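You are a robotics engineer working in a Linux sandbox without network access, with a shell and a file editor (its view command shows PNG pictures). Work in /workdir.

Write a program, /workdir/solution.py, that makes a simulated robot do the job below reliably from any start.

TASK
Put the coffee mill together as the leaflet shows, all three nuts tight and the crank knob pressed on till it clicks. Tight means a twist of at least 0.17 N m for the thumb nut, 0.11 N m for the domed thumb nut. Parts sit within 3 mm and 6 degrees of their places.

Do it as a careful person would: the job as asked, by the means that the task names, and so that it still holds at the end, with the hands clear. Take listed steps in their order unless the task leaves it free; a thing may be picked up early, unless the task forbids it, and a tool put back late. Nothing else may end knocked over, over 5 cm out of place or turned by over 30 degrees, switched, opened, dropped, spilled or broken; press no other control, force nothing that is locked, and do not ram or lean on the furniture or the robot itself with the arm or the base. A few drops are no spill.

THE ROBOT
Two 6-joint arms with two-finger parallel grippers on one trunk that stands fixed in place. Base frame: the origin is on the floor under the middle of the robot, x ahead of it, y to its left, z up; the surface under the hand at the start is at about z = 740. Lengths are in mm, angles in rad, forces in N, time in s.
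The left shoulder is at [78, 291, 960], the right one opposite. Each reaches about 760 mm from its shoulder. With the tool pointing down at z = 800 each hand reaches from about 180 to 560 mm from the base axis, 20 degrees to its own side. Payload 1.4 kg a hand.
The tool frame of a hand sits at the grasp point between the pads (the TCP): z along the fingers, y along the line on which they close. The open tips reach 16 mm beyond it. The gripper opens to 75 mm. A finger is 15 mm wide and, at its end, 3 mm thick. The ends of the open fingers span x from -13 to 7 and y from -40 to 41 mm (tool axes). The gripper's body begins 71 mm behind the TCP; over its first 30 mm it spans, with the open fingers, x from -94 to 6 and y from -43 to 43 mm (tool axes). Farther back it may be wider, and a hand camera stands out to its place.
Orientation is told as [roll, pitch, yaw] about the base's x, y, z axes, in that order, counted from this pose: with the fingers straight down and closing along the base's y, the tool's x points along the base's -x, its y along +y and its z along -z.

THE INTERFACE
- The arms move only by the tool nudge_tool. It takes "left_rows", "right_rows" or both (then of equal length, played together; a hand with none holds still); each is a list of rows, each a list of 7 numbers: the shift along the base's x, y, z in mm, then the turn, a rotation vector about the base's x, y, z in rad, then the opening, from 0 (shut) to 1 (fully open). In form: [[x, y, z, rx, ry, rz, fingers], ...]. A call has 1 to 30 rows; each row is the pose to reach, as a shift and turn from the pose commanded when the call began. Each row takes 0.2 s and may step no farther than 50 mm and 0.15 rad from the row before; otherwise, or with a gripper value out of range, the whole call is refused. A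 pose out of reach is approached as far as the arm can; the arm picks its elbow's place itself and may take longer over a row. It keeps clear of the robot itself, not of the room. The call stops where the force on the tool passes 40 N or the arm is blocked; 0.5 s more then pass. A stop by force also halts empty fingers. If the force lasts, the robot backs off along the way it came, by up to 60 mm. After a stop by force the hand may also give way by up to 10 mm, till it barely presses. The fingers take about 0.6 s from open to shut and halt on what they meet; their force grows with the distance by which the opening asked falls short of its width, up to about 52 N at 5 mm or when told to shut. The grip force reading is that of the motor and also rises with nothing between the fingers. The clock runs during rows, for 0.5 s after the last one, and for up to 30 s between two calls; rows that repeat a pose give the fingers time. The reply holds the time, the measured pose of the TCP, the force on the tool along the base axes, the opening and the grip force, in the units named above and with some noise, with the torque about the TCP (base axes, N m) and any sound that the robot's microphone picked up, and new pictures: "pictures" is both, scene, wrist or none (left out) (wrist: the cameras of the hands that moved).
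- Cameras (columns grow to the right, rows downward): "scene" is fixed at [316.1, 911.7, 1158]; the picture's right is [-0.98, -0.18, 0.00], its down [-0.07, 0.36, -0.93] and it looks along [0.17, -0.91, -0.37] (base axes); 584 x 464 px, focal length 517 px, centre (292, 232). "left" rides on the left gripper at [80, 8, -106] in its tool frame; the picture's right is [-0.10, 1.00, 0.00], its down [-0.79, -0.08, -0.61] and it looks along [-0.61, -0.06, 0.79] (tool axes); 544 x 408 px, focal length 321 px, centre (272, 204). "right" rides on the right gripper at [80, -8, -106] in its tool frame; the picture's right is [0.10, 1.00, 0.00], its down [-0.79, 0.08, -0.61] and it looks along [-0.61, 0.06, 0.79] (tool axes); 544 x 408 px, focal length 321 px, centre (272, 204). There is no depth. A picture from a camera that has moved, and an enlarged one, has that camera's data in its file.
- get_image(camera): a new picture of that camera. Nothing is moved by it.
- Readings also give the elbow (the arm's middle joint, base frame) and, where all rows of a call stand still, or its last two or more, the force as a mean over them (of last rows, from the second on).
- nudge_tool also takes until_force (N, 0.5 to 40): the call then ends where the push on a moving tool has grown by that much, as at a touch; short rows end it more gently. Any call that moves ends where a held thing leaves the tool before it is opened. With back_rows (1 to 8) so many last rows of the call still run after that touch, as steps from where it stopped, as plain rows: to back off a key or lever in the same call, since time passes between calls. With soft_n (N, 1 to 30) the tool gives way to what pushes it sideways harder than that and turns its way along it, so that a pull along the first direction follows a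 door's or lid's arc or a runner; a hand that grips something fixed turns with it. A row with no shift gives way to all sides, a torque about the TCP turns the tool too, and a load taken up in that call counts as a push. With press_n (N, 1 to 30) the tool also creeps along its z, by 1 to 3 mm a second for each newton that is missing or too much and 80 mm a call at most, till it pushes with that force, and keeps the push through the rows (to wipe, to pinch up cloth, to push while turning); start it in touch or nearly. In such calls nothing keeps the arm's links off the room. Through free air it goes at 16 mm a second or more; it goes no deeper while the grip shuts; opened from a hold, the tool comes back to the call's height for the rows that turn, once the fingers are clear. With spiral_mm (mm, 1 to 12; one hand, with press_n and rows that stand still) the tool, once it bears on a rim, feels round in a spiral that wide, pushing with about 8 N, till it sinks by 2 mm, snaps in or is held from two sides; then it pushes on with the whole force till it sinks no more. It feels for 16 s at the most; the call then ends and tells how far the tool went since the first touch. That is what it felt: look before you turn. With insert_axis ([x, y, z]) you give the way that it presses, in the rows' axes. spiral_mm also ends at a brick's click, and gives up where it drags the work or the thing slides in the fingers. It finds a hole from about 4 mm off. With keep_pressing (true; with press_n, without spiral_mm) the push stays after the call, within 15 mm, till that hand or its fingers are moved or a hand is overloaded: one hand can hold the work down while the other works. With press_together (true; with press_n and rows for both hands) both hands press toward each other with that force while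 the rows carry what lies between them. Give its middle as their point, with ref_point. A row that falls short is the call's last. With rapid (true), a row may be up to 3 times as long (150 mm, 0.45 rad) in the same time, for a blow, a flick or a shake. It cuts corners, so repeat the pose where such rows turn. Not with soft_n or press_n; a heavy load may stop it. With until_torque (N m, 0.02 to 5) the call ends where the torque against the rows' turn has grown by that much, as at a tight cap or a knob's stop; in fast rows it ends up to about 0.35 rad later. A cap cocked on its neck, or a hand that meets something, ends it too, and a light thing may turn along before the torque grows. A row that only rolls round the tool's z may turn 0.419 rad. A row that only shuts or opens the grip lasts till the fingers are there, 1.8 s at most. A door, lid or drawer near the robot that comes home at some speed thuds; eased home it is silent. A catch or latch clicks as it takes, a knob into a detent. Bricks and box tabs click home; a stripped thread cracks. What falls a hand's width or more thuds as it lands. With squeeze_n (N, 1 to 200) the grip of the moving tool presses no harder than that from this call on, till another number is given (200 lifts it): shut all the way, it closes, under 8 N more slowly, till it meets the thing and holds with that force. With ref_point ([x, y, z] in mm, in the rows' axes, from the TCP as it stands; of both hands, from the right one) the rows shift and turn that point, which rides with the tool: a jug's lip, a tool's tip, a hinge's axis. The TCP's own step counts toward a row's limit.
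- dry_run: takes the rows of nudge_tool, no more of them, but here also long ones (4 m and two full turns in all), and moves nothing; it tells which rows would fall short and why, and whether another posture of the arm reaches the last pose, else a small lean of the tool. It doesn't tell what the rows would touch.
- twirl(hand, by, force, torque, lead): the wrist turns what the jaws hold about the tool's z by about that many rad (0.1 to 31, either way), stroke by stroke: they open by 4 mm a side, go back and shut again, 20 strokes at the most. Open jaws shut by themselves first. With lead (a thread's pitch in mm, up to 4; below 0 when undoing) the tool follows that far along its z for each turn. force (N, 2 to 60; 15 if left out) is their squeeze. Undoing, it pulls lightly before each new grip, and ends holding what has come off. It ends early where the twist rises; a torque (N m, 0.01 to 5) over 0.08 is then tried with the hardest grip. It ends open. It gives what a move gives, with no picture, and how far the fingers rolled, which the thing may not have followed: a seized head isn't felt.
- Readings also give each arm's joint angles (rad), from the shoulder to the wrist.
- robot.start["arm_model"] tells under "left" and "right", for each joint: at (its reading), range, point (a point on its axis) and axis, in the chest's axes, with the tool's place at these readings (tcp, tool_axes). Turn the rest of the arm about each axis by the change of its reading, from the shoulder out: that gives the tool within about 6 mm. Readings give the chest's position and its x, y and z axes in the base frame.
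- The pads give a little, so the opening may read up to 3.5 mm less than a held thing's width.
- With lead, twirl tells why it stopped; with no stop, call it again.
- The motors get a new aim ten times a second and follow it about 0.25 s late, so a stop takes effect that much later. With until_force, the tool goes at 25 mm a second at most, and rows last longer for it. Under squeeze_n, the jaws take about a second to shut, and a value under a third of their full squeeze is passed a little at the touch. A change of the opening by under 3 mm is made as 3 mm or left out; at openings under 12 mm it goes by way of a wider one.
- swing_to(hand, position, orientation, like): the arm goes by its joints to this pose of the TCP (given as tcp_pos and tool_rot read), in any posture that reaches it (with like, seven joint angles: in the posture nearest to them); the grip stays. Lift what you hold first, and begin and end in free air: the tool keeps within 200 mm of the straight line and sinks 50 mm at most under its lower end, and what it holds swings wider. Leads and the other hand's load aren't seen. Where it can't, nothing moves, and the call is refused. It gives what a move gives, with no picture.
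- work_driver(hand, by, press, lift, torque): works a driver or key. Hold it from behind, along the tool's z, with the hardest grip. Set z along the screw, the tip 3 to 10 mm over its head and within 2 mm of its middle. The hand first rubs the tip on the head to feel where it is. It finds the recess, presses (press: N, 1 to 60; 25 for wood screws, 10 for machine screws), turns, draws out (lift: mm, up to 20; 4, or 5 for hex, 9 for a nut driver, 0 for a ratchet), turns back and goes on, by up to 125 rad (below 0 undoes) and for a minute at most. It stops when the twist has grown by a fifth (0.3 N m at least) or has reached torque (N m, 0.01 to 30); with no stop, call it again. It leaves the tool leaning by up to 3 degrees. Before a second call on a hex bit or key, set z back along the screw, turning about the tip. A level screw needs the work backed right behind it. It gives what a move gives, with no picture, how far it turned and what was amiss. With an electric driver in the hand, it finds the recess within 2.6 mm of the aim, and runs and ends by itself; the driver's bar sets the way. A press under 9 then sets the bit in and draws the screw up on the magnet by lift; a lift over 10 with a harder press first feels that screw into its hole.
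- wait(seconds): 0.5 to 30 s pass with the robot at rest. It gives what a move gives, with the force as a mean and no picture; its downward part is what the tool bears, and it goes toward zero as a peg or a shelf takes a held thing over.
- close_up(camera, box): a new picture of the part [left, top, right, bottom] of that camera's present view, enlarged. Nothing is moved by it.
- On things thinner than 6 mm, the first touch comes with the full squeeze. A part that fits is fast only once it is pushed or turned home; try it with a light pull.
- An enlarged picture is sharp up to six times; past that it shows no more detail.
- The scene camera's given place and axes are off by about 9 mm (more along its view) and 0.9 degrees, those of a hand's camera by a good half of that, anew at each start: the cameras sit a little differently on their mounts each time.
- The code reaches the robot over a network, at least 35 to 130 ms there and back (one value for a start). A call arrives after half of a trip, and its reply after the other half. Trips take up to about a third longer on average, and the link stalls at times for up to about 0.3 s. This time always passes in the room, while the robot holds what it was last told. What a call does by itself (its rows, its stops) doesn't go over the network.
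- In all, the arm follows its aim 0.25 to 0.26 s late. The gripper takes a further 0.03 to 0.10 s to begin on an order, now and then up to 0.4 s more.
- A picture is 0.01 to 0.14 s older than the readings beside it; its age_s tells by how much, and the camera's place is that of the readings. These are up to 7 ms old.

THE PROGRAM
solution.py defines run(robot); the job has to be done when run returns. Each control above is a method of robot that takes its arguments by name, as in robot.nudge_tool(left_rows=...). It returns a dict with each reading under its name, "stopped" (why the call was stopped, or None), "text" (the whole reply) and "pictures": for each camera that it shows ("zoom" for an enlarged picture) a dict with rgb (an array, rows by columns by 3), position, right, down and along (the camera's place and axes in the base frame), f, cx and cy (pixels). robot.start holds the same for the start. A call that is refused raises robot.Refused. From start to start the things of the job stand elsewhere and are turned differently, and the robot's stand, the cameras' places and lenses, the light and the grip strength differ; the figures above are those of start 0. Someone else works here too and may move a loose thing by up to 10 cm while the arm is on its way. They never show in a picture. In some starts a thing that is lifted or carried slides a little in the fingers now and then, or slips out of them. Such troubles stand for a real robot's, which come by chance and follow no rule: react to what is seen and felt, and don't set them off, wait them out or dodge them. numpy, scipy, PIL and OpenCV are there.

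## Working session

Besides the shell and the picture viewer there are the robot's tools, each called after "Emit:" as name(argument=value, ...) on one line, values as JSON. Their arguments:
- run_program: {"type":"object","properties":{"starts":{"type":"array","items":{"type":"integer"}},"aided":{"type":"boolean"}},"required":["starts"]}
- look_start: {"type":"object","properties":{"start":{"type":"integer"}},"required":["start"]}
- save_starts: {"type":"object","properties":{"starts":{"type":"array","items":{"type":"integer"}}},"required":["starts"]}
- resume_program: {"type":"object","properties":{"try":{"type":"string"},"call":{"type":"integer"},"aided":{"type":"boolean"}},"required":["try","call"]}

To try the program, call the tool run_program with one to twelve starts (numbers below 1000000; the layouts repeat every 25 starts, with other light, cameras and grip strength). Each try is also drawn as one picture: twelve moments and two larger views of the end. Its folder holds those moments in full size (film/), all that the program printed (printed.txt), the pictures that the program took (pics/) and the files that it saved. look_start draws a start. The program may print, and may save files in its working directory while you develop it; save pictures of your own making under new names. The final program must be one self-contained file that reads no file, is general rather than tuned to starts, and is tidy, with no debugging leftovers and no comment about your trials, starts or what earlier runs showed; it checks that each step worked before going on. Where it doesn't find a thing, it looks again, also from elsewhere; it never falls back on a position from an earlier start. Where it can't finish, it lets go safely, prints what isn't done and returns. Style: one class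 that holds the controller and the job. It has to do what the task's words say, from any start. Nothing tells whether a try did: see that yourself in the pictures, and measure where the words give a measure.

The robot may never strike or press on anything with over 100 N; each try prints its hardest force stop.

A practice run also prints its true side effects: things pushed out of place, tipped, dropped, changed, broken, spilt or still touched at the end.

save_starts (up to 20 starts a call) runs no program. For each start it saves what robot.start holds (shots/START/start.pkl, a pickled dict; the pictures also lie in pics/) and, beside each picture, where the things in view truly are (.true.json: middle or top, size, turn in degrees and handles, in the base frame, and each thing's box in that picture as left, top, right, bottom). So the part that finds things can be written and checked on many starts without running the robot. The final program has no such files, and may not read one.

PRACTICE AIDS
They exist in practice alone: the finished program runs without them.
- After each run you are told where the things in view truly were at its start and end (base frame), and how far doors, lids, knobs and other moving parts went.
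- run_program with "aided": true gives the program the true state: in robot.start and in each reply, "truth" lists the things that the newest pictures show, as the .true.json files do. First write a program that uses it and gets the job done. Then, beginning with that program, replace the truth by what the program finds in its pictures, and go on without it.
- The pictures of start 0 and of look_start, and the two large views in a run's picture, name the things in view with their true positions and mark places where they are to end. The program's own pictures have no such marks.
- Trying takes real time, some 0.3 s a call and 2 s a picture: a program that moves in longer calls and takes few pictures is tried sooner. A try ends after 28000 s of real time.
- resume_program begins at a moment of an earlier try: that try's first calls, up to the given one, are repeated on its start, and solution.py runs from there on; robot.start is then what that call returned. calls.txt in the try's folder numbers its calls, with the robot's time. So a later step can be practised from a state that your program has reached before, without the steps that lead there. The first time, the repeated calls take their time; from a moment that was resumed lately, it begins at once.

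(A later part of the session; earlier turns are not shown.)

```bash
cd /workdir && ls && ls runs | tail -15 && wc -l src/*.py
```

```text
exp
old
pics
runs
shots
solution.py
src
start0
tools
viz
046_start117
046_start118
046_start119
047_start100
047_start101
047_start102
047_start103
047_start106
047_start113
047_start115
047_start120
047_start121
047_start122
047_start123
047_start124
   258 src/a_geom.py
   154 src/b_arm.py
   227 src/c_vis.py
   174 src/c_wfind.py
   127 src/c_xgrip.py
   202 src/d_core.py
   126 src/dev.py
   112 src/e_plan.py
   276 src/f_find.py
   351 src/g_carry.py
   387 src/h_fit.py
    94 src/i_job.py
  2488 total
```

```bash
cd /workdir && cat src/a_geom.py src/b_arm.py src/c_xgrip.py
```

```text
"""Put the coffee mill together.

The parts are found by fitting their outlines to the hand cameras' pictures, and the same
pictures calibrate the arms.  Lengths are in mm, angles in rad, poses are 4 x 4 matrices.
"""
import contextlib
import copy
import functools
import itertools
import math

import cv2
import numpy as np
from scipy.spatial import ConvexHull, cKDTree
from scipy.spatial.transform import Rotation

TABLE = 740.0
DEG = math.pi / 180


class Record:
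    """Named values that belong together."""

    def __init__(self, **values):
        vars(self).update(values)


# ---------------------------------------------------------------- poses

def shift(x=0.0, y=0.0, z=0.0):
    pose = np.eye(4)
    pose[:3, 3] = x, y, z
    return pose


def turn(axis, angle):
    """A turn about the x, y or z axis (0, 1 or 2)."""
    i, j = (axis + 1) % 3, (axis + 2) % 3
    pose = np.eye(4)
    pose[i, i] = pose[j, j] = math.cos(angle)
    pose[j, i] = math.sin(angle)
    pose[i, j] = -pose[j, i]
    return pose


def placed(position, rotation):
    pose = shift(*position)
    pose[:3, :3] = rotation
    return pose


def standing(x, y, z, yaw=0.0):
    return shift(x, y, z) @ turn(2, yaw)


def inverse(pose):
    return placed(-pose[:3, :3].T @ pose[:3, 3], pose[:3, :3].T)


def carry(pose, points):
    return np.asarray(points, float) @ pose[:3, :3].T + pose[:3, 3]


def displaced(pose, twist):
    """The pose after a shift and a turn about its own origin, both in the outer axes."""
    rotation = cv2.Rodrigues(np.array(twist[3:], float))[0]
    return placed(pose[:3, 3] + twist[:3], rotation @ pose[:3, :3])


def twist_between(start, end):
    rotation = Rotation.from_matrix(end[:3, :3] @ start[:3, :3].T).as_rotvec()
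    return np.r_[end[:3, 3] - start[:3, 3], rotation]


def raised(pose, height):
    return shift(z=height) @ pose


def yaw_of(pose):
    return math.atan2(pose[1, 0] - pose[0, 1], pose[0, 0] + pose[1, 1])


def lean_of(pose):
    return math.acos(np.clip(pose[2, 2], -1, 1))


def upright(pose):
    return standing(*pose[:3, 3], yaw_of(pose))


def wrapped(angle, period=2 * math.pi):
    return (angle + period / 2) % period - period / 2


def length(vector):
    return float(np.linalg.norm(vector))


def both_axes(rotation):
    """Turns twists, where the rotation turns vectors."""
    return np.kron(np.eye(2), rotation)


def pointing(yaw=0.0, pitch=0.0, roll=0.0):
    """A hand's orientation: fingers down at zero, swung away from the camera by pitch."""
    return turn(2, yaw) @ turn(1, -pitch) @ turn(0, roll) @ turn(1, math.pi)


def tool_pose(reply, side):
    rotation = Rotation.from_euler('xyz', reply[f'{side}_tool_rot']).as_matrix()
    return placed(reply[f'{side}_tcp_pos'], rotation) @ pointing()


def camera_pose(picture):
    axes = np.array([picture[name] for name in ('right', 'down', 'along')]).T
    return placed(picture['position'], Rotation.from_matrix(axes).as_matrix())


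# ---------------------------------------------------------------- solids

def box(x0, x1, y0, y1, z0, z1):
    return Record(round=False, low=np.array([x0, y0, z0], float), high=np.array([x1, y1, z1], float))


def lathe(profile, frame=np.eye(4), rims=None):
    """A solid of revolution from (radius, z) pairs; rims names those that are sharp edges."""
    r, z = np.array(profile, float).T
    return Record(round=True, r=r, z=z, frame=frame, rims=range(len(r)) if rims is None else rims)


def disc(radius, z0, z1, x=0.0, y=0.0):
    return lathe([(radius, z0), (radius, z1)], shift(x, y))


def inside(solid, points, margin):
    if not solid.round:
        return ((points > solid.low - margin) & (points < solid.high + margin)).all(-1)
    local = carry(inverse(solid.frame), points)
    z = local[..., 2]
    near = np.hypot(local[..., 0], local[..., 1]) < np.interp(z, solid.z, solid.r) + margin
    return near & (z > solid.z[0] - margin) & (z < solid.z[-1] + margin)


def filled(shape, points, margin=-0.15):
    result = np.zeros(points.shape[:-1], bool)
    for solid in shape.solids:
        result |= inside(solid, points, margin)
    for hole in shape.holes:
        result &= ~inside(hole, points, -margin)
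    return result


def segment(a, b, step):
    """Points along a straight edge, and its direction at each."""
    size = length(b - a)
    count = round(size / step)
    share = (np.arange(count) + 0.5) / max(count, 1)
    return a + (b - a) * share[:, None], np.tile((b - a) / max(size, 1e-9), (count, 1))


def circle(radius, z, step):
    angle = np.linspace(0, 2 * math.pi, max(12, int(2 * math.pi * radius / step)), endpoint=False)
    cos, sin = np.cos(angle), np.sin(angle)
    return np.c_[radius * cos, radius * sin, np.full(len(angle), z)], np.c_[-sin, cos, 0 * cos]


def solid_edges(solid, eye, step):
    """The sharp edges of a solid and, if an eye is given, its contours as seen from there."""
    if not solid.round:
        corners = [np.array(c) for c in itertools.product(*zip(solid.low, solid.high))]
        return [segment(a, b, step) for a, b in itertools.combinations(corners, 2) if (a != b).sum() == 1]
    r, z = solid.r, solid.z
    found = [circle(r[i], z[i], step) for i in solid.rims]
    if eye is not None:
        eye = carry(inverse(solid.frame), eye)
        for i in np.flatnonzero(np.diff(z) > 0.5):
            cos = (r[i] + (r[i + 1] - r[i]) / (z[i + 1] - z[i]) * (eye[2] - z[i])) / (length(eye[:2]) + 1e-6)
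            for side in (-1, 1) if abs(cos) < 1 else ():
                angle = math.atan2(eye[1], eye[0]) + side * math.acos(cos)
                out = np.array([math.cos(angle), math.sin(angle)])
                found.append(segment(np.r_[out * r[i], z[i]], np.r_[out * r[i + 1], z[i + 1]], step))
    return [(carry(solid.frame, p), d @ solid.frame[:3, :3].T) for p, d in found]


def shape_edges(shape, eye, step):
    found = [e for s in shape.solids for e in solid_edges(s, eye, step)]
    found += [e for s in shape.holes for e in solid_edges(s, None, step)]
    return np.concatenate([e[0] for e in found]), np.concatenate([e[1] for e in found])


def solid_skin(solid, step):
    """Points all over the surface of a solid."""
    def spread(a, b):
        return np.linspace(a, b, 2 + int(np.linalg.norm(np.subtract(b, a)) / step))
    if not solid.round:
        grid = np.stack(np.meshgrid(*map(spread, solid.low, solid.high)), -1).reshape(-1, 3)
        return grid[~inside(solid, grid, -0.01)]
    profile = np.c_[np.r_[0, solid.r, 0], np.r_[solid.z[0], solid.z, solid.z[-1]]]
    rings = [circle(r, z, step)[0] for a, b in zip(profile, profile[1:]) for r, z in spread(a, b)[1:]]
    return carry(solid.frame, np.concatenate(rings))


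def make_shape(solids, holes=(), step=4.0):
    shape = Record(solids=list(solids), holes=list(holes))
    skin = np.concatenate([solid_skin(s, step) for s in shape.solids + shape.holes])
    shape.skin = skin[filled(shape, skin, 0.05)]
    shape.pieces = [points[ConvexHull(points).vertices] for points in (solid_skin(s, 6) for s in shape.solids)]
    shape.low, shape.high = shape.skin.min(0), shape.skin.max(0)
    shape.middle = (shape.low + shape.high) / 2
    shape.reach = np.linalg.norm(shape.skin - shape.middle, axis=1).max() + 1
    corners = shape.skin[ConvexHull(shape.skin[:, :2]).vertices]
    shape.outline = np.concatenate([np.linspace(a, b, 1 + int(length(b - a) / 12), endpoint=False)
                                    for a, b in zip(corners, np.roll(corners, 1, 0))])
    return shape


# ---------------------------------------------------------------- the mill's parts

STUDS = [(52.5, 52.5), (-52.5, -52.5)]
FRONTWARD = shift(z=23) @ turn(0, math.pi / 2)
CRANK_ARM = 84.5
SHAPES = {
    'case': make_shape(
        [box(-73, 73, -73, 73, 0.2, 8.8), box(-65, 65, -65, 65, 8.8, 89), box(-25.5, 25.5, -65.3, -65, 58, 76)]
        + [disc(2.9, 89, 107.5, *stud) for stud in STUDS],
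        [box(-30.4, 30.4, -65, 32, 8.8, 51), disc(22.5, 77, 89), disc(5.7, 58, 77)], step=5),
    'drawer': make_shape(
        [box(-29, 29, -33, 62, 0.3, 39.5), box(-35, 35, -40, -33, 0.3, 46.3),
         lathe([(3.7, 40), (3.7, 53.5)], FRONTWARD), lathe([(8.5, 53.5), (8.5, 61.7)], FRONTWARD)],
        [box(-25, 25, -33, 58.5, 4, 39.5)]),
    'ring': make_shape([disc(21.9, 0.3, 23.7)], [lathe([(14.4, 0.3), (14.4, 20.8), (17.5, 23.7)])]),
    'spindle': make_shape(
        [disc(4.9, 0.3, 17), lathe([(13.7, 17), (7.5, 37.3)]), disc(4.9, 37.3, 102.5),
         box(-3.4, 3.4, -3.4, 3.4, 102.5, 113.2), disc(3, 113.2, 129.6)], step=3),
    'hopper': make_shape(
        [box(-63, 63, -63, 63, 0.2, 3.5), lathe([(26, 3.5), (38.3, 31), (38.4, 40.2)], rims=[0, 2])],
        [lathe([(21.7, 0.2), (35.2, 31), (35.3, 40.2)], rims=[0, 2])]
        + [disc(3.6, 0.2, 3.5, *stud) for stud in STUDS]),
    'nut': make_shape([disc(7.9, 0.3, 12.4), disc(11, 12.4, 23.7)], [disc(3.2, 0.3, 23.7)], step=3),
    'lid': make_shape([disc(30, 0.3, 5.6), disc(39.5, 5.6, 9.2), disc(10.9, 9.2, 22)], [disc(5.5, 0.3, 22)]),
    'bush': make_shape([disc(9, 0.5, 9.5)], [disc(5.55, 0.5, 9.5)], step=3),
    'wheel': make_shape([disc(18, 0.5, 7.5)], [disc(5.55, 0.5, 7.5)]),
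    'crank': make_shape(
        [disc(10.8, 0.3, 10), box(8, 79, -5.5, 5.5, 0.3, 6), disc(8.9, 0.3, 6.3, CRANK_ARM),
         disc(3.9, 6.3, 20.8, CRANK_ARM)], [box(-3.8, 3.8, -3.8, 3.8, 0.3, 10)], step=3),
    'washer': make_shape([disc(10, 0.5, 2.5)], [disc(3.55, 0.5, 2.5)], step=3),
    'dome': make_shape(
        [disc(12, 0.3, 14.4), lathe([(9.4, 14.4), (8.2, 18.5), (5, 22), (0.1, 23)], rims=[0])], step=3),
    'knob': make_shape(
        [lathe([(9.1, 0.3), (8.5, 7), (13.7, 14), (15.3, 20), (14.6, 26), (10.9, 31), (7.6, 33.2)],
               rims=[0, 6])], step=3),
    'block': make_shape([box(-25, 25, -76, 24, 0.3, 25), box(-3.5, 3.5, -67, -37, 25, 33)]),
    'rack': make_shape(
        [box(-127, 127, -44, 44, 0.3, 20)] + [disc(6, 20, 125 if x > 100 else 98, x, y)
                                              for x in range(-105, 106, 42) for y in (-22, 22)], step=7),
}


# ---------------------------------------------------------------- the arms

AXES = [2, 1, 1, 1, 0, 2]
LINKS = [shift(20, 0, 0), shift(0, 0, 264), shift(245, 0, 60), shift(0, 0, -74), np.eye(4),
         shift(-44, 0, -166.3) @ turn(1, math.pi)]
LOWEST = np.array([-2.5, -1.536, -1.536, -3.107, -1.536, -2.06])
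HIGHEST = np.array([2.5, 2.059, 1.483, -0.035, 1.536, 2.06])
# How far a joint's aim must lead it, forward and backward, before friction lets it follow.
LEAD_UP = np.array([6, 13, 12.5, 9, 9.3, 6.6]) * 1e-3
LEAD_DOWN = np.array([6.3, 21, 14, 10, 6.6, 6]) * 1e-3
# The joints' stiffness, in N mm per rad.
STIFFNESS = np.array([80, 80, 80, 40, 10, 5]) * 1e3
# Backlash between a joint's reading and its link; gravity takes up most of it in the middle joints.
PLAY = np.array([4, 0, 1, 1, 3, 2]) * 1e-3
# An arm's calibration: shift and tilt of its foot, zero of each joint, place of the camera.
CALIBRATION_MEAN = np.r_[0, 0, 0, 0, -0.015, np.zeros(12)]
CALIBRATION_SPREAD = np.r_[[6] * 3, [0.012] * 2, [0.03] * 6, [4.5] * 3, [0.005] * 3]
# A clearance beyond which more is of no use.
AMPLE = 24.0


def joint_frames(foot, angles):
    """The frame of each joint, and last that of the tool."""
    frames = [foot]
    for axis, angle, link in zip(AXES, angles, LINKS):
        frames.append(frames[-1] @ turn(axis, angle) @ link)
    return frames


def joint_angles(foot, tool, zeros=0.0):
    """The angles that put the tool at this pose, and how far their readings stay inside the range."""
    wrist = inverse(foot) @ tool @ inverse(LINKS[5])
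    x, y, z = wrist[:3, 3]
    swing = math.atan2(y, x)
    r = turn(2, -swing) @ wrist
    pitch = math.atan2(r[0, 2], r[2, 2])
    out, up = math.hypot(x, y) - 20 + 74 * math.sin(pitch), z + 74 * math.cos(pitch)
    upper, fore, span = 264, math.hypot(245, 60), math.hypot(out, up)
    cos = (span ** 2 - upper ** 2 - fore ** 2) / (2 * upper * fore)
    bend = math.acos(max(-1, min(0.998, cos)))
    shoulder = math.atan2(out, up) - math.atan2(fore * math.sin(bend), upper + fore * math.cos(bend))
    elbow = bend - math.atan2(245, 60)
    angles = np.array([swing, shoulder, elbow, pitch - shoulder - elbow,
                       -math.asin(max(-1, min(1, r[1, 2]))), math.atan2(r[1, 0], r[1, 1])])
    room = min((angles - zeros - LOWEST).min(), (HIGHEST + zeros - angles).min(), (upper + fore + 3 - span) / 100)
    return angles, room


def joint_effects(frames, point):
    """The twist of a point on the hand for a turn of each joint, as columns."""
    axes = np.array([f[:3, axis] for f, axis in zip(frames, AXES)])
    pivots = np.array([f[:3, 3] for f in frames[:6]])
    return np.r_[np.cross(axes, point - pivots).T, axes.T]


def rigid_effects(pivot, axes, point):
    """The twist of a point for shifts along, and turns about, axes through a pivot, as columns."""
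    return np.block([[axes, np.cross(axes.T, point - pivot).T], [np.zeros((3, 3)), axes]])


def joint_leads(angles, way):
    """How far each aim must lead its joint; the shoulder's friction grows with the arm's reach."""
    reach = joint_frames(np.eye(4), angles)[4][:2, 3]
    return np.where(way > 0, LEAD_UP, -LEAD_DOWN) * np.r_[1, np.clip(length(reach) / 325, 0.75, 1.5), np.ones(4)]


def true_foot(arm):
    return displaced(arm.foot, np.r_[arm.calibration[:5], 0])


def camera_mount(arm):
    return displaced(arm.mount, arm.calibration[11:])


def link_angles(arm, readings, push):
    return readings + arm.calibration[5:11] - PLAY * push


def body_distance(points):
    """The least distance from the points to what the robot keeps free round its platform and its arms' feet."""
    x, y, z = points[:, 0], np.abs(points[:, 1]), points[:, 2]
    platform = np.linalg.norm(np.maximum([x - 161, y - 430, z - 856], 0), axis=0)
    foot = np.linalg.norm(np.maximum([np.hypot(x - 60, y - 300) - 58, z - 973], 0), axis=0)
    return min(platform.min(), foot.min())


def behind_platform(points, eye):
    """Which of the points the edge of the robot's platform hides from the eye."""
    share = (838 - eye[2]) / np.minimum(points[..., 2] - eye[2], -1e-3)
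    return (share > 0) & (share < 1) & (eye[0] + share * (points[..., 0] - eye[0]) < 172)


@functools.lru_cache(maxsize=None)
def hand_hulls(opening):
    """The hand as convex pieces in the tool frame: corner points and face planes of each."""
    def slab(x0, x1, y0, y1, z0, z1):
        return list(itertools.product((x0, x1), (y0, y1), (z0, z1)))
    # Sections of a finger: z, far edge, and thickness at the near and at the far edge.
    sections = [(15.5, -4.5, 2.3, 2.3), (-12.7, -28, 7.5, 5), (-36, -50, 17, 8), (-49, -94, 23, 12),
                (-57, -94, 23, 23)]
    pieces = []
    for side in (-1, 1):
        for pair in zip(sections, sections[1:]):
            pieces.append([(x, side * (opening / 2 + w), z) for z, far, near_w, far_w in pair
                           for x, w in ((8, 0), (8, near_w), (far, 0), (far, far_w))])
    pieces += [slab(-96, 8, -44, 44, -90, -57), slab(-94, -10, -35, 35, -200, -90),
               slab(-10, 99, -24, 24, -126, -88)]
    return [Record(corners=np.array(p, float), planes=np.unique(ConvexHull(p).equations.round(5), axis=0))
            for p in pieces]


@functools.lru_cache(maxsize=None)
def hand_wires(opening, with_camera):
    """Points all over the hand."""
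    return np.unique(np.concatenate([np.linspace(a, b, 5) for hull in hand_hulls(opening)[:None if with_camera else -1]
                                     for a, b in itertools.combinations(hull.corners, 2)]).round(), axis=0)


def within(points, corners, margin):
    """The points that lie in the box round the corners, widened by a margin."""
    for axis, low, high in zip((2, 1, 0), corners.min(0)[::-1] - margin, corners.max(0)[::-1] + margin):
        points = points.compress((points[:, axis] > low) & (points[:, axis] < high), axis=0)
    return points


def crosses(start, end, cloud):
    """Whether the straight line between two points passes through the cloud."""
    near = within(cloud, np.array([start, end]), 4) - start
    return bool((np.linalg.norm(np.cross(near, end - start), axis=1) < 4 * length(end - start)).any())


def hull_distance(hulls, points):
    """The least distance, or a little less, from the pieces to any of the points; AMPLE at the most."""
    least = AMPLE
    for hull in hulls:
        near = within(points, hull.corners, least + 1)
        if len(near):
            least = min(least, max(0.0, (hull.planes[:, :3] @ near.T + hull.planes[:, 3:]).max(0).min()))
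    return least


def behind_hulls(hulls, points, eye, margin):
    """Which of the points one of the pieces hides from the eye."""
    hidden = np.zeros(len(points), bool)
    for hull in hulls:
        at_point = points @ hull.planes[:, :3].T + hull.planes[:, 3] - margin
        rate = hull.planes[:, :3] @ eye + hull.planes[:, 3] - margin - at_point
        crossing = -at_point / np.where(np.abs(rate) < 1e-9, 1e-9, rate)
        enter = np.where(rate < 0, crossing, 0).max(1)
        leave = np.where(rate >= 0, crossing, 1).min(1)
        hidden |= np.maximum(enter, 0) < np.minimum(leave, 1)
    return hidden




# ---------------------------------------------------------------- holding and fitting

def pinch(offset, tip, yaw=0.0, pitch=0.0):
    """The hand's pose, in a thing's frame, with its fingertips on both sides of the point (0, offset, tip)."""
    back = np.interp(pitch / DEG, [10, 30, 38, 47], [7, 2.5, 1, 3])
    rise = max(0.0, -12.5 * math.sin(pitch))
    return standing(0, offset, tip + rise, yaw) @ shift(-back) @ pointing(0, pitch) @ shift(-8, 0, -15.5)


PITCH_HANDICAPS = {-20: 9, 0: 1.5, 13: 0, 25: 3, 35: 7, 41: 9, 47: 11}


def grip_rule(width, tip, offset=0.0, bearings=range(0, 180, 15), spares=(), slack=16, flips=(0, math.pi)):
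    """How a thing is held: its width between the pads, the height of their tips, and the grasps that may be used.

    The spares are further places to take it by; only the steep grasps at the others are good for fitting it.
    """
    places = ([(width, tip, offset, bearing, flip, 0) for bearing in bearings for flip in flips]
              + [(*spare, flip, 6) for spare in spares for flip in (0, math.pi)])
    grasps = [Record(pose=turn(2, bearing * DEG) @ pinch(offset, tip, flip, pitch * DEG), width=width,
                     opening=width + slack, handicap=handicap + extra)
              for pitch, handicap in PITCH_HANDICAPS.items() for width, tip, offset, bearing, flip, extra in places]
    return Record(width=width, tip=tip, grasps=grasps, good=np.array([grasp.handicap < 5 for grasp in grasps]))


GRIPS = {'case': grip_rule(43, 81, 43.5, range(0, 360, 90)),
         'drawer': grip_rule(7, 33, -36.5, [0], [(4, 29, 27, 90), (4, 29, 27, -90), (4, 29, 60.2, 0)]),
         'ring': grip_rule(44, 14), 'spindle': grip_rule(10, 64), 'hopper': grip_rule(5, 31, 36.6, range(0, 360, 15), slack=9),
         'nut': grip_rule(22, 13), 'lid': grip_rule(22, 11.5), 'bush': grip_rule(18, 2.5), 'wheel': grip_rule(36, 2),
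         'crank': grip_rule(22, 2.5, 0, [0], [(22, 2.5, 0, 0), (8, 9, CRANK_ARM, -90)], flips=[0]),
         'washer': grip_rule(20, -4, 0, range(60, 121, 15)), 'dome': grip_rule(24, 3), 'knob': grip_rule(31, 14)}


def fitting(host, seat, mouth, turns=24, tilt=0, rest=None, over=None, torque=None):
    """Where a part belongs on the case, and the heights at which it meets its host, is let go and is carried in.

    It fits in so many turns about its axis; one with little play is set on at a tilt (degrees),
    with the leading edge up if it goes over a peg, and down if it goes into a hole.
    """
    return Record(host=host, seat=shift(*seat), mouth=mouth - seat[2], rest=(rest or seat[2]) - seat[2],
                  over=(over or mouth) - seat[2], turns=np.linspace(0, 2 * math.pi, turns, endpoint=False),
                  tilt=tilt * DEG, torque=torque)


# In the leaflet's order.  The torques are as the wrist reads them, its own friction included.
FITTINGS = {
    'case': fitting(None, (0, 0, 0), 0),
    'drawer': fitting('case', (0, -32, 9), 9, turns=1),
    'ring': fitting('case', (0, 0, 78), 90, tilt=-7),
    'spindle': fitting('case', (0, 0, 60), 102, turns=4, over=112),
    'hopper': fitting('case', (0, 0, 90), 108, turns=2, tilt=8, over=185),
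    'first nut': fitting('case', (*STUDS[0], 94), 108, tilt=10, rest=100, torque=0.32),
    'second nut': fitting('case', (*STUDS[1], 94), 108, tilt=10, rest=100, torque=0.32),
    'lid': fitting('spindle', (0, 0, 124), 190),
    'bush': fitting('spindle', (0, 0, 146), 190),
    'wheel': fitting('spindle', (0, 0, 156), 190),
    'crank': fitting('spindle', (0, 0, 164), 190, turns=1, tilt=10),
    'washer': fitting('spindle', (0, 0, 174), 190, tilt=10, rest=178.5),
    'dome': fitting('spindle', (0, 0, 177.5), 190, tilt=10, rest=184, torque=0.28),
    'knob': fitting('crank', (CRANK_ARM, 0, 170), 185, tilt=10, rest=171),
}
WEIGHTS = {'case': 7.0, 'drawer': 0.9, 'ring': 1.4, 'spindle': 1.1, 'hopper': 2.6, 'nut': 0.5, 'lid': 2.0,
           'crank': 0.8, 'dome': 0.6}
HOVER = 22
THREAD_TURNS = 6.2
# The drawer's way in: it starts this far out, and the fingers that hold it can follow it this far.
DRAWER_START, DRAWER_END = shift(y=-109), shift(y=-28)
# Poses of the shut fingers on the drawer's knob, leaning away from the case.
DRAWER_KNOB = 0, -64, 21
DRAWER_PUSHES = [turn(0, lean * DEG) @ pinch(0, 0, flip, pitch * DEG)
                 for lean in (20, 35) for pitch in (0, 15, 30) for flip in (0, math.pi)]
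# Poses of a level hand at the crank's end: with a finger on each side, and with one above and one below.
CRANK_CAGES = [standing(0, 0, 6, math.pi + side * DEG) @ pointing(0, pitch * DEG) @ shift(-1, 0, -3)
               for pitch in (84, 76, 68) for side in (0, -15, 15, -30, 30)]
KNOB_PINCHES = [standing(1, 0, 20, math.pi + side * DEG) @ pointing(0, 84 * DEG) @ turn(2, roll) @ shift(-1, 0, -12)
                for side in (0, -15, 15, -30, 30, -45, 45, -60, 60) for roll in (-math.pi / 2, math.pi / 2)]
# Poses, in their frames, from which a hand looks over the case, at a fitted part and along the crank.
PART_VIEWS = [standing(0, 0, height, yaw * DEG) @ shift(-25) @ pointing(0, 13 * DEG)
              for height in (85, 130, 170) for yaw in range(0, 360, 40)]
CASE_VIEWS = [standing(0, 0, 215, yaw * DEG) @ shift(-35) @ pointing() for yaw in (90, 110, 70)]
CRANK_VIEWS = [shift(25, 0, 85) @ pointing(yaw * DEG, pitch * DEG)
               for yaw in (0, 20, 40, 60, 80, 100) for pitch in (10, 25)]
# What has to be free round the case while the drawer goes in, and while the mill is built.
DOCK_ZONE = [box(-91, 91, -91, 91, -1e3, 1e3), box(-48, 48, -215, 0, -1e3, 1e3)]
SITE_ZONE = [box(-103, 103, -103, 103, -1e3, 1e3), box(-40, 40, -130, 0, -1e3, 1e3)]


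def in_zone(zone, pose, points, margin=0.0):
    local = carry(inverse(pose), points)
    return np.any([inside(solid, local, margin) for solid in zone], axis=0)


def drawer_at(depth, aside=0.0, yaw=0.0, height=0.0):
    """The drawer's pose, against its seat, on its way in; the yaw (degrees) is about its far end."""
    return DRAWER_START @ standing(aside, 62 + depth, height, yaw * DEG) @ shift(y=-62)


def drawn_out(gap):
    """The drawer's pose, against its seat, when it stands so far out; from half way on it droops over the sill."""
    droop = min(2.7 / max(95 - gap, 1), 0.12) * np.clip((gap - 35) / 10, 0, 1)
    return shift(y=-33) @ turn(0, droop) @ shift(y=33 - gap)


def lift_from(pose):
    """The poses that a thing passes when it is taken from here or set down here."""
    return [raised(pose, 50), raised(pose, 5)]


def ways_in(name, site):
    """For each turn in which a part fits, the poses that it passes on its way on to a case at the site."""
    rule = FITTINGS[name]
    passed = ([drawer_at(0, height=45), drawer_at(8, -3, 7), drawer_at(8, 3, -7), DRAWER_END] if name == 'drawer'
              else [shift(z=rule.over + HOVER + 5), shift(z=rule.rest + 5)])
    return [[site @ rule.seat @ turn(2, spin) @ pose for pose in passed] for spin in rule.turns]


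def awkwardness(name):
    """A handicap for each turn and grasp: the knob goes on best where the camera sees the crank from the side."""
    rule, grasps = FITTINGS[name], GRIPS[name.split()[-1]].grasps
    return 16 * (name == 'knob') * np.abs([[[(turn(2, spin) @ grasp.pose)[1, 1] for grasp in grasps]]
                                           for spin in rule.turns])


def crank_end(pose):
    return standing(*carry(pose, (CRANK_ARM, 0, 0)), yaw_of(pose))
```

```bash
cd /workdir && cat src/d_core.py src/e_plan.py
```

```text
# ---------------------------------------------------------------- the controller and the job

class Setback(Exception):
    """A step did not work out."""


class MillBuilder:
    def __init__(self, robot):
        self.robot = robot
        self.arms = [self.make_arm(side, sign) for side, sign in (('left', 1), ('right', -1))]
        self.things = {}
        self.seen = []
        self.bench = None
        self.back = math.inf
        self.sites = {}
        self.disturbed = False
        self.setbacks = 0
        self.shyness = 0.0
        self.dice = np.random.default_rng(0)
        self.take_readings(robot.start)
        for arm in self.arms:
            arm.aim = arm.readings.copy()
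            arm.asked = arm.opening

    def make_arm(self, side, sign):
        start = self.robot.start
        foot = np.add(start['arm_model'][side]['point'][0], start['chest position'])
        return Record(side=side, sign=sign, foot=shift(foot[0], foot[1], start['chest position'][2]),
                      mount=inverse(tool_pose(start, side)) @ camera_pose(start['pictures'][side]),
                      calibration=CALIBRATION_MEAN.copy(), push=np.zeros(6), doubt=np.full(6, 0.002 ** 2), fingers=None,
                      weight=0.0, sag=np.zeros(6), held=None, grasp=None, grip=None, origin=None, retreat=None)

    # ------------------------------------------------------------ talking to the robot

    def call(self, control, **arguments):
        try:
            reply = getattr(self.robot, control)(**arguments)
        except self.robot.Refused as refusal:
            raise Setback(f'{control} was refused: {refusal}') from None
        self.take_readings(reply)
        return reply

    def take_readings(self, reply):
        for arm in self.arms:
            if f'{arm.side}_tcp_pos' in reply:
                arm.readings = joint_angles(arm.foot, tool_pose(reply, arm.side))[0]
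                arm.opening = reply[f'{arm.side}_opening']
                arm.twist = reply[f'{arm.side}_wrist_torque'][2]

    def angles(self, arm):
        return link_angles(arm, arm.readings, arm.push)

    def hand(self, arm, angles=None):
        """The hand's true pose, as far as the calibration knows it."""
        return joint_frames(true_foot(arm), self.angles(arm) if angles is None else angles)[-1]

    def solve(self, arm, pose):
        return joint_angles(true_foot(arm), pose, arm.calibration[5:11])

    def other(self, arm):
        return self.arms[arm is self.arms[0]]

    # ------------------------------------------------------------ moving

    def drive(self, arm, path, opening=None, touching=False, rest=1, **options):
        """Lead the links through a list of joint angles, allowing for friction and backlash."""
        opening = arm.asked if opening is None else opening
        last, aim, aims = self.angles(arm), arm.aim, []
        origin, push, way = arm.readings.copy(), arm.push.copy(), np.zeros(6)
        expected, pace = arm.readings, 0.0
        for target in path:
            moving = np.abs(target - last) > 2e-4
            back = moving & (np.sign(target - last) == -way)
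            origin[back], push[back] = expected[back], way[back]
            way = np.where(moving, np.sign(target - last), way)
            pace = max(0.6 * pace, np.abs(target - last).max())
            last = np.where(moving, target, last)
            expected = np.where(moving, target - arm.calibration[5:11] + way * PLAY, expected)
            goal = np.where(moving, expected + joint_leads(target, way), aim)
            step = twist_between(joint_frames(arm.foot, aim)[-1], joint_frames(arm.foot, goal)[-1])
            count = 1 + int(max(length(step[:3]) / 46, length(step[3:]) / 0.14) / (3 if options.get('rapid') else 1))
            aims += [aim + (goal - aim) * (i + 1) / count for i in range(count)]
            aim = goal
        aims += aims[-1:] * rest
        for first in range(0, len(aims), 30):
            reply = self.send(arm, aims[first:first + 30], opening, **options)
        moved = arm.readings - origin
        arm.push = np.clip(push + moved / np.maximum(PLAY, 1e-4), -1, 1)
        arm.doubt = arm.doubt + 0.0005 ** 2 + (0.004 * min(1, np.abs(moved[1:5]).max())) ** 2
        if not touching:
            gain = (np.abs(moved) > 0.006) * arm.doubt / (arm.doubt + (0.003 + 0.1 * pace) ** 2)
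            arm.aim, arm.doubt = arm.aim + gain * (arm.readings - expected), arm.doubt * (1 - gain)
        return reply

    def sag(self, arm, aim):
        """How far the weight that the hand bears bends each joint."""
        frames = joint_frames(arm.foot, aim)
        middle = carry(frames[-1] @ arm.grasp, arm.held.shape.middle) if arm.held else np.zeros(3)
        return arm.weight * joint_effects(frames, middle)[2] / STIFFNESS

    def send(self, arm, aims, opening, **options):
        start = joint_frames(arm.foot, arm.aim + arm.sag)[-1]
        rows = [twist_between(start, joint_frames(arm.foot, aim + self.sag(arm, aim))[-1]).tolist()
                + [float(min(opening / 75, 1))] for aim in aims]
        reply = self.call('nudge_tool', **{f'{arm.side}_rows': rows}, **options)
        arm.aim, arm.sag, arm.asked = aims[-1], self.sag(arm, aims[-1]), opening
        if reply['stopped'] or 'out of reach' in reply['text'] or 'would meet' in reply['text']:
            arm.aim, arm.doubt = arm.readings - arm.sag, arm.doubt + 0.015 ** 2
            self.shyness += 9 * ("the robot's body" in reply['text'])
            raise Setback(reply['stopped'] or f'the {arm.side} arm fell short')
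        return reply

    def bear(self, arm, weight):
        """Take up or give up a weight; the aim is less sure after that."""
        change, arm.weight = abs(weight - arm.weight), weight
        arm.doubt = arm.doubt + (0.002 + 0.001 * change) ** 2
        self.send(arm, [arm.aim] * (3 if change > 2 else 1), arm.asked)

    def line(self, arm, start, end, pace):
        """Joint angles along the straight way between two poses of the hand, or None if out of reach."""
        twist = twist_between(start, end)
        count = 1 + int(max(length(twist[:3]) / pace, length(twist[3:]) / 0.1))
        solved = [self.solve(arm, displaced(start, twist * (i + 1) / count)) for i in range(count)]
        return [angles for angles, _ in solved] if min(room for _, room in solved) > -0.01 else None

    def go(self, arm, goal, pace, **options):
        """Move the hand straight to the goal, by `pace` mm a row."""
        path = self.line(arm, self.hand(arm), goal, pace)
        if path is None:
            raise Setback(f'the {arm.side} hand cannot reach its goal')
        return self.drive(arm, path, **options)

    def arrive(self, arm, goal):
        """Go slowly to a goal nearby, and make up for what the joints' friction leaves of the way."""
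        aim = goal
        for _ in range(3):
            self.go(arm, aim, 4)
            miss = (goal - self.hand(arm))[:3, 3]
            if abs(miss[2]) < 2 and length(miss[:2]) < 3:
                return
            aim = shift(*0.6 * miss) @ aim

    def follow(self, arm, poses, **options):
        solved = [self.solve(arm, pose) for pose in poses]
        if min(room for _, room in solved) < -0.01:
            raise Setback(f'the {arm.side} hand cannot reach its goal')
        return self.drive(arm, [angles for angles, _ in solved], **options)

    def grip(self, arm, opening, **options):
        return self.send(arm, [arm.aim], opening, **options)

    # ------------------------------------------------------------ what is known of the things

    def add(self, name, pose):
        kind = name.split()[-1]
        self.things[name] = Record(name=name, kind=kind, shape=SHAPES[kind], pose=pose, host=None, seat=None,
                                   lost=False, fitted=False, done=False, turned=0.0, decoys=[])
        return self.things[name]

    def put(self, thing, pose, host=None):
        """Note where a thing is, and on what; whatever rides on it goes along."""
        thing.pose, thing.host = pose, host
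        thing.seat = inverse(host.pose) @ pose if host else None
        for rider in self.things.values():
            if rider.host is thing:
                self.put(rider, pose @ rider.seat, thing)

    def lose(self, thing):
        thing.lost = self.disturbed = True
        thing.fitted = False
        thing.decoys.append(thing.pose[:2, 3].copy())
        self.put(thing, thing.pose)

    def doubts(self, thing, pose):
        """How often a thing has been missed at this place."""
        return sum(length(pose[:2, 3] - decoy) < 12 for decoy in thing.decoys)

    def parts(self):
        return [self.things[name] for name in FITTINGS]

    def family(self, thing):
        """The thing and all that rides on it."""
        return [thing] + [member for rider in self.things.values() if rider.host is thing
                          for member in self.family(rider)]

    def body(self, thing):
        return [(member.shape, inverse(thing.pose) @ member.pose) for member in self.family(thing)]

    def scenery(self, *left_out):
        """The (shape, pose) of everything but the families of the given things."""
        for arm in self.arms:
            if arm.held:
                self.put(arm.held, self.hand(arm) @ arm.grasp)
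        names = {member.name for thing in left_out for member in self.family(thing)}
        return [(thing.shape, thing.pose) for thing in self.things.values() if thing.name not in names]

    def loose(self):
        """The things that stand on the table by themselves."""
        return [thing for thing in self.things.values()
                if thing.host is None and not any(arm.held is thing for arm in self.arms)]

    # ------------------------------------------------------------ keeping clear

    def cloud(self, *left_out):
        """Points on all things but the given ones."""
        return np.concatenate([np.zeros((1, 3))] + [carry(pose, shape.skin) for shape, pose in self.scenery(*left_out)])

    def partner_cloud(self, arm):
        partner = self.other(arm)
        return carry(self.hand(partner), hand_wires(round(partner.opening), True))

    def leaflet_distance(self, points):
        """The leaflet leans back from just behind the farthest part."""
        return ((self.back - points[:, 0]) * math.cos(25 * DEG) + (points[:, 2] - TABLE) * math.sin(25 * DEG)).min()

    def clearance(self, arm, pose, opening, cloud):
        """How far the hand stays from the cloud, the table, the leaflet and the robot; -1 where it cannot go."""
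        angles, room = self.solve(arm, pose)
        if room < 0.04:
            return -1.0
        hulls, wires = hand_hulls(round(opening)), hand_wires(round(opening), False)
        read = joint_frames(arm.foot, angles - arm.calibration[5:11])[-1]
        body = math.inf if read[0, 3] > 420 else min(body_distance(carry(read, wires)) - 9,
                                                     body_distance(carry(read, [(87, 9 * arm.sign, -124)])) - 25)
        if body < self.shyness:
            return -1.0
        corners = np.concatenate([hull.corners for hull in hulls])
        outer = carry(pose, corners)
        bulk = outer[corners[:, 2] < -30]
        return min(hull_distance(hulls, carry(inverse(pose), within(cloud, outer, AMPLE))), bulk[:, 2].min() - TABLE,
                   self.leaflet_distance(bulk), body - self.shyness)

    def load_clearance(self, arm, pose, tree):
        """How far the held thing stays from the points of the tree and from the rest; -1 if it leans too far."""
        if arm.held is None:
            return AMPLE
        pose = pose @ arm.grasp
        if arm.held.kind == 'case' and lean_of(pose) > 12 * DEG:
            return -1.0
        skin = np.concatenate([carry(pose @ place, shape.skin[::3]) for shape, place in self.body(arm.held)])
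        return min(tree.query(skin, distance_upper_bound=AMPLE)[0].min(), skin[:, 2].min() - TABLE,
                   body_distance(skin), self.leaflet_distance(skin), AMPLE)

    def routes(self, arm, start, goal):
        """Ways between two sets of joint angles, the lowest first: up, across and down."""
        def lifted(angles, height):
            pose = self.hand(arm, angles)
            for rise in np.arange(height, 0, -10):
                path = self.line(arm, pose, raised(pose, rise), 15)
                if path and self.solve(arm, raised(pose, rise))[1] > 0.05:
                    return [angles] + path
            return [angles]

        def between(a, b):
            return list(np.linspace(a, b, 2 + int(np.abs(b - a).max() / 0.04)))[1:]

        heights = (0, 40, 80, 130, 190)
        ups, downs = {h: lifted(start, h) for h in heights}, {h: lifted(goal, h)[::-1] for h in heights}
        options = [(up + down + 900 * swing, up, down, swing) for up in heights for down in heights
                   for swing in (0, 0.12, 0.25, 0.4)]
        for _, up, down, swing in sorted(options):
            first, last = ups[up], downs[down]
            a, b = first[-1] - swing * np.eye(6)[1], last[0] - swing * np.eye(6)[1]
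            yield first + between(first[-1], a) + between(a, b) + between(b, last[0]) + last[1:]
            straight = None if swing else self.line(arm, self.hand(arm, a), self.hand(arm, b), 15)
            if straight:
                yield first + straight + last[1:]

    def travel(self, arm, goal, opening=None, **options):
        """Move the hand, with what it holds, to the goal by a way that keeps clear of everything."""
        opening = arm.asked if opening is None else opening
        width = arm.opening if arm.held else opening
        cloud = np.r_[self.cloud(*[arm.held] if arm.held else []), self.partner_cloud(arm)]
        tree = cKDTree(cloud)
        start, (end, _) = self.angles(arm), self.solve(arm, goal)
        known = {}

        def free(angles):
            key = angles.round(3).tobytes()
            if key not in known:
                pose = self.hand(arm, angles)
                known[key] = pose[:3, 3], min(self.clearance(arm, pose, width, cloud),
                                              self.load_clearance(arm, pose, tree))
            return known[key]

        def safe(angles, margin):
            position, room = free(angles)
            return room >= min(margin, *[max(min(gap, 0), gap - 2) + 0.2 * max(0.0, length(position - place) - 30)
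                                         for place, gap in (free(start), free(end))])

        for margin in (22, 12, 6) if free(end)[1] >= 0 else ():
            for path in self.routes(arm, start, end):
                if all(safe(angles, margin) for angles in path[::4] + path):
                    return self.drive(arm, self.thinned(arm, path), opening, **options)
        raise Setback(f'no clear way for the {arm.side} hand')

    def thinned(self, arm, path):
        """As few of the path's steps as keep the hand's pace moderate."""
        kept, last = [], self.hand(arm, path[0])
        for angles in path[1:-1]:
            pose = self.hand(arm, angles)
            step = twist_between(last, pose)
            if length(step[:3]) > 22 or length(step[3:]) > 0.075:
                kept.append(angles)
                last = pose
        last = kept[-1] if kept else path[0]
        return kept + [last + (path[-1] - last) * share for share in (0.55, 0.85, 1)]

    def park(self, arm):
        place = shift(240, 430 * arm.sign, 985) @ pointing(0.5 * arm.sign, 0.1)
        if length(self.hand(arm)[:3, 3] - place[:3, 3]) > 40:
            self.travel(arm, place)
```

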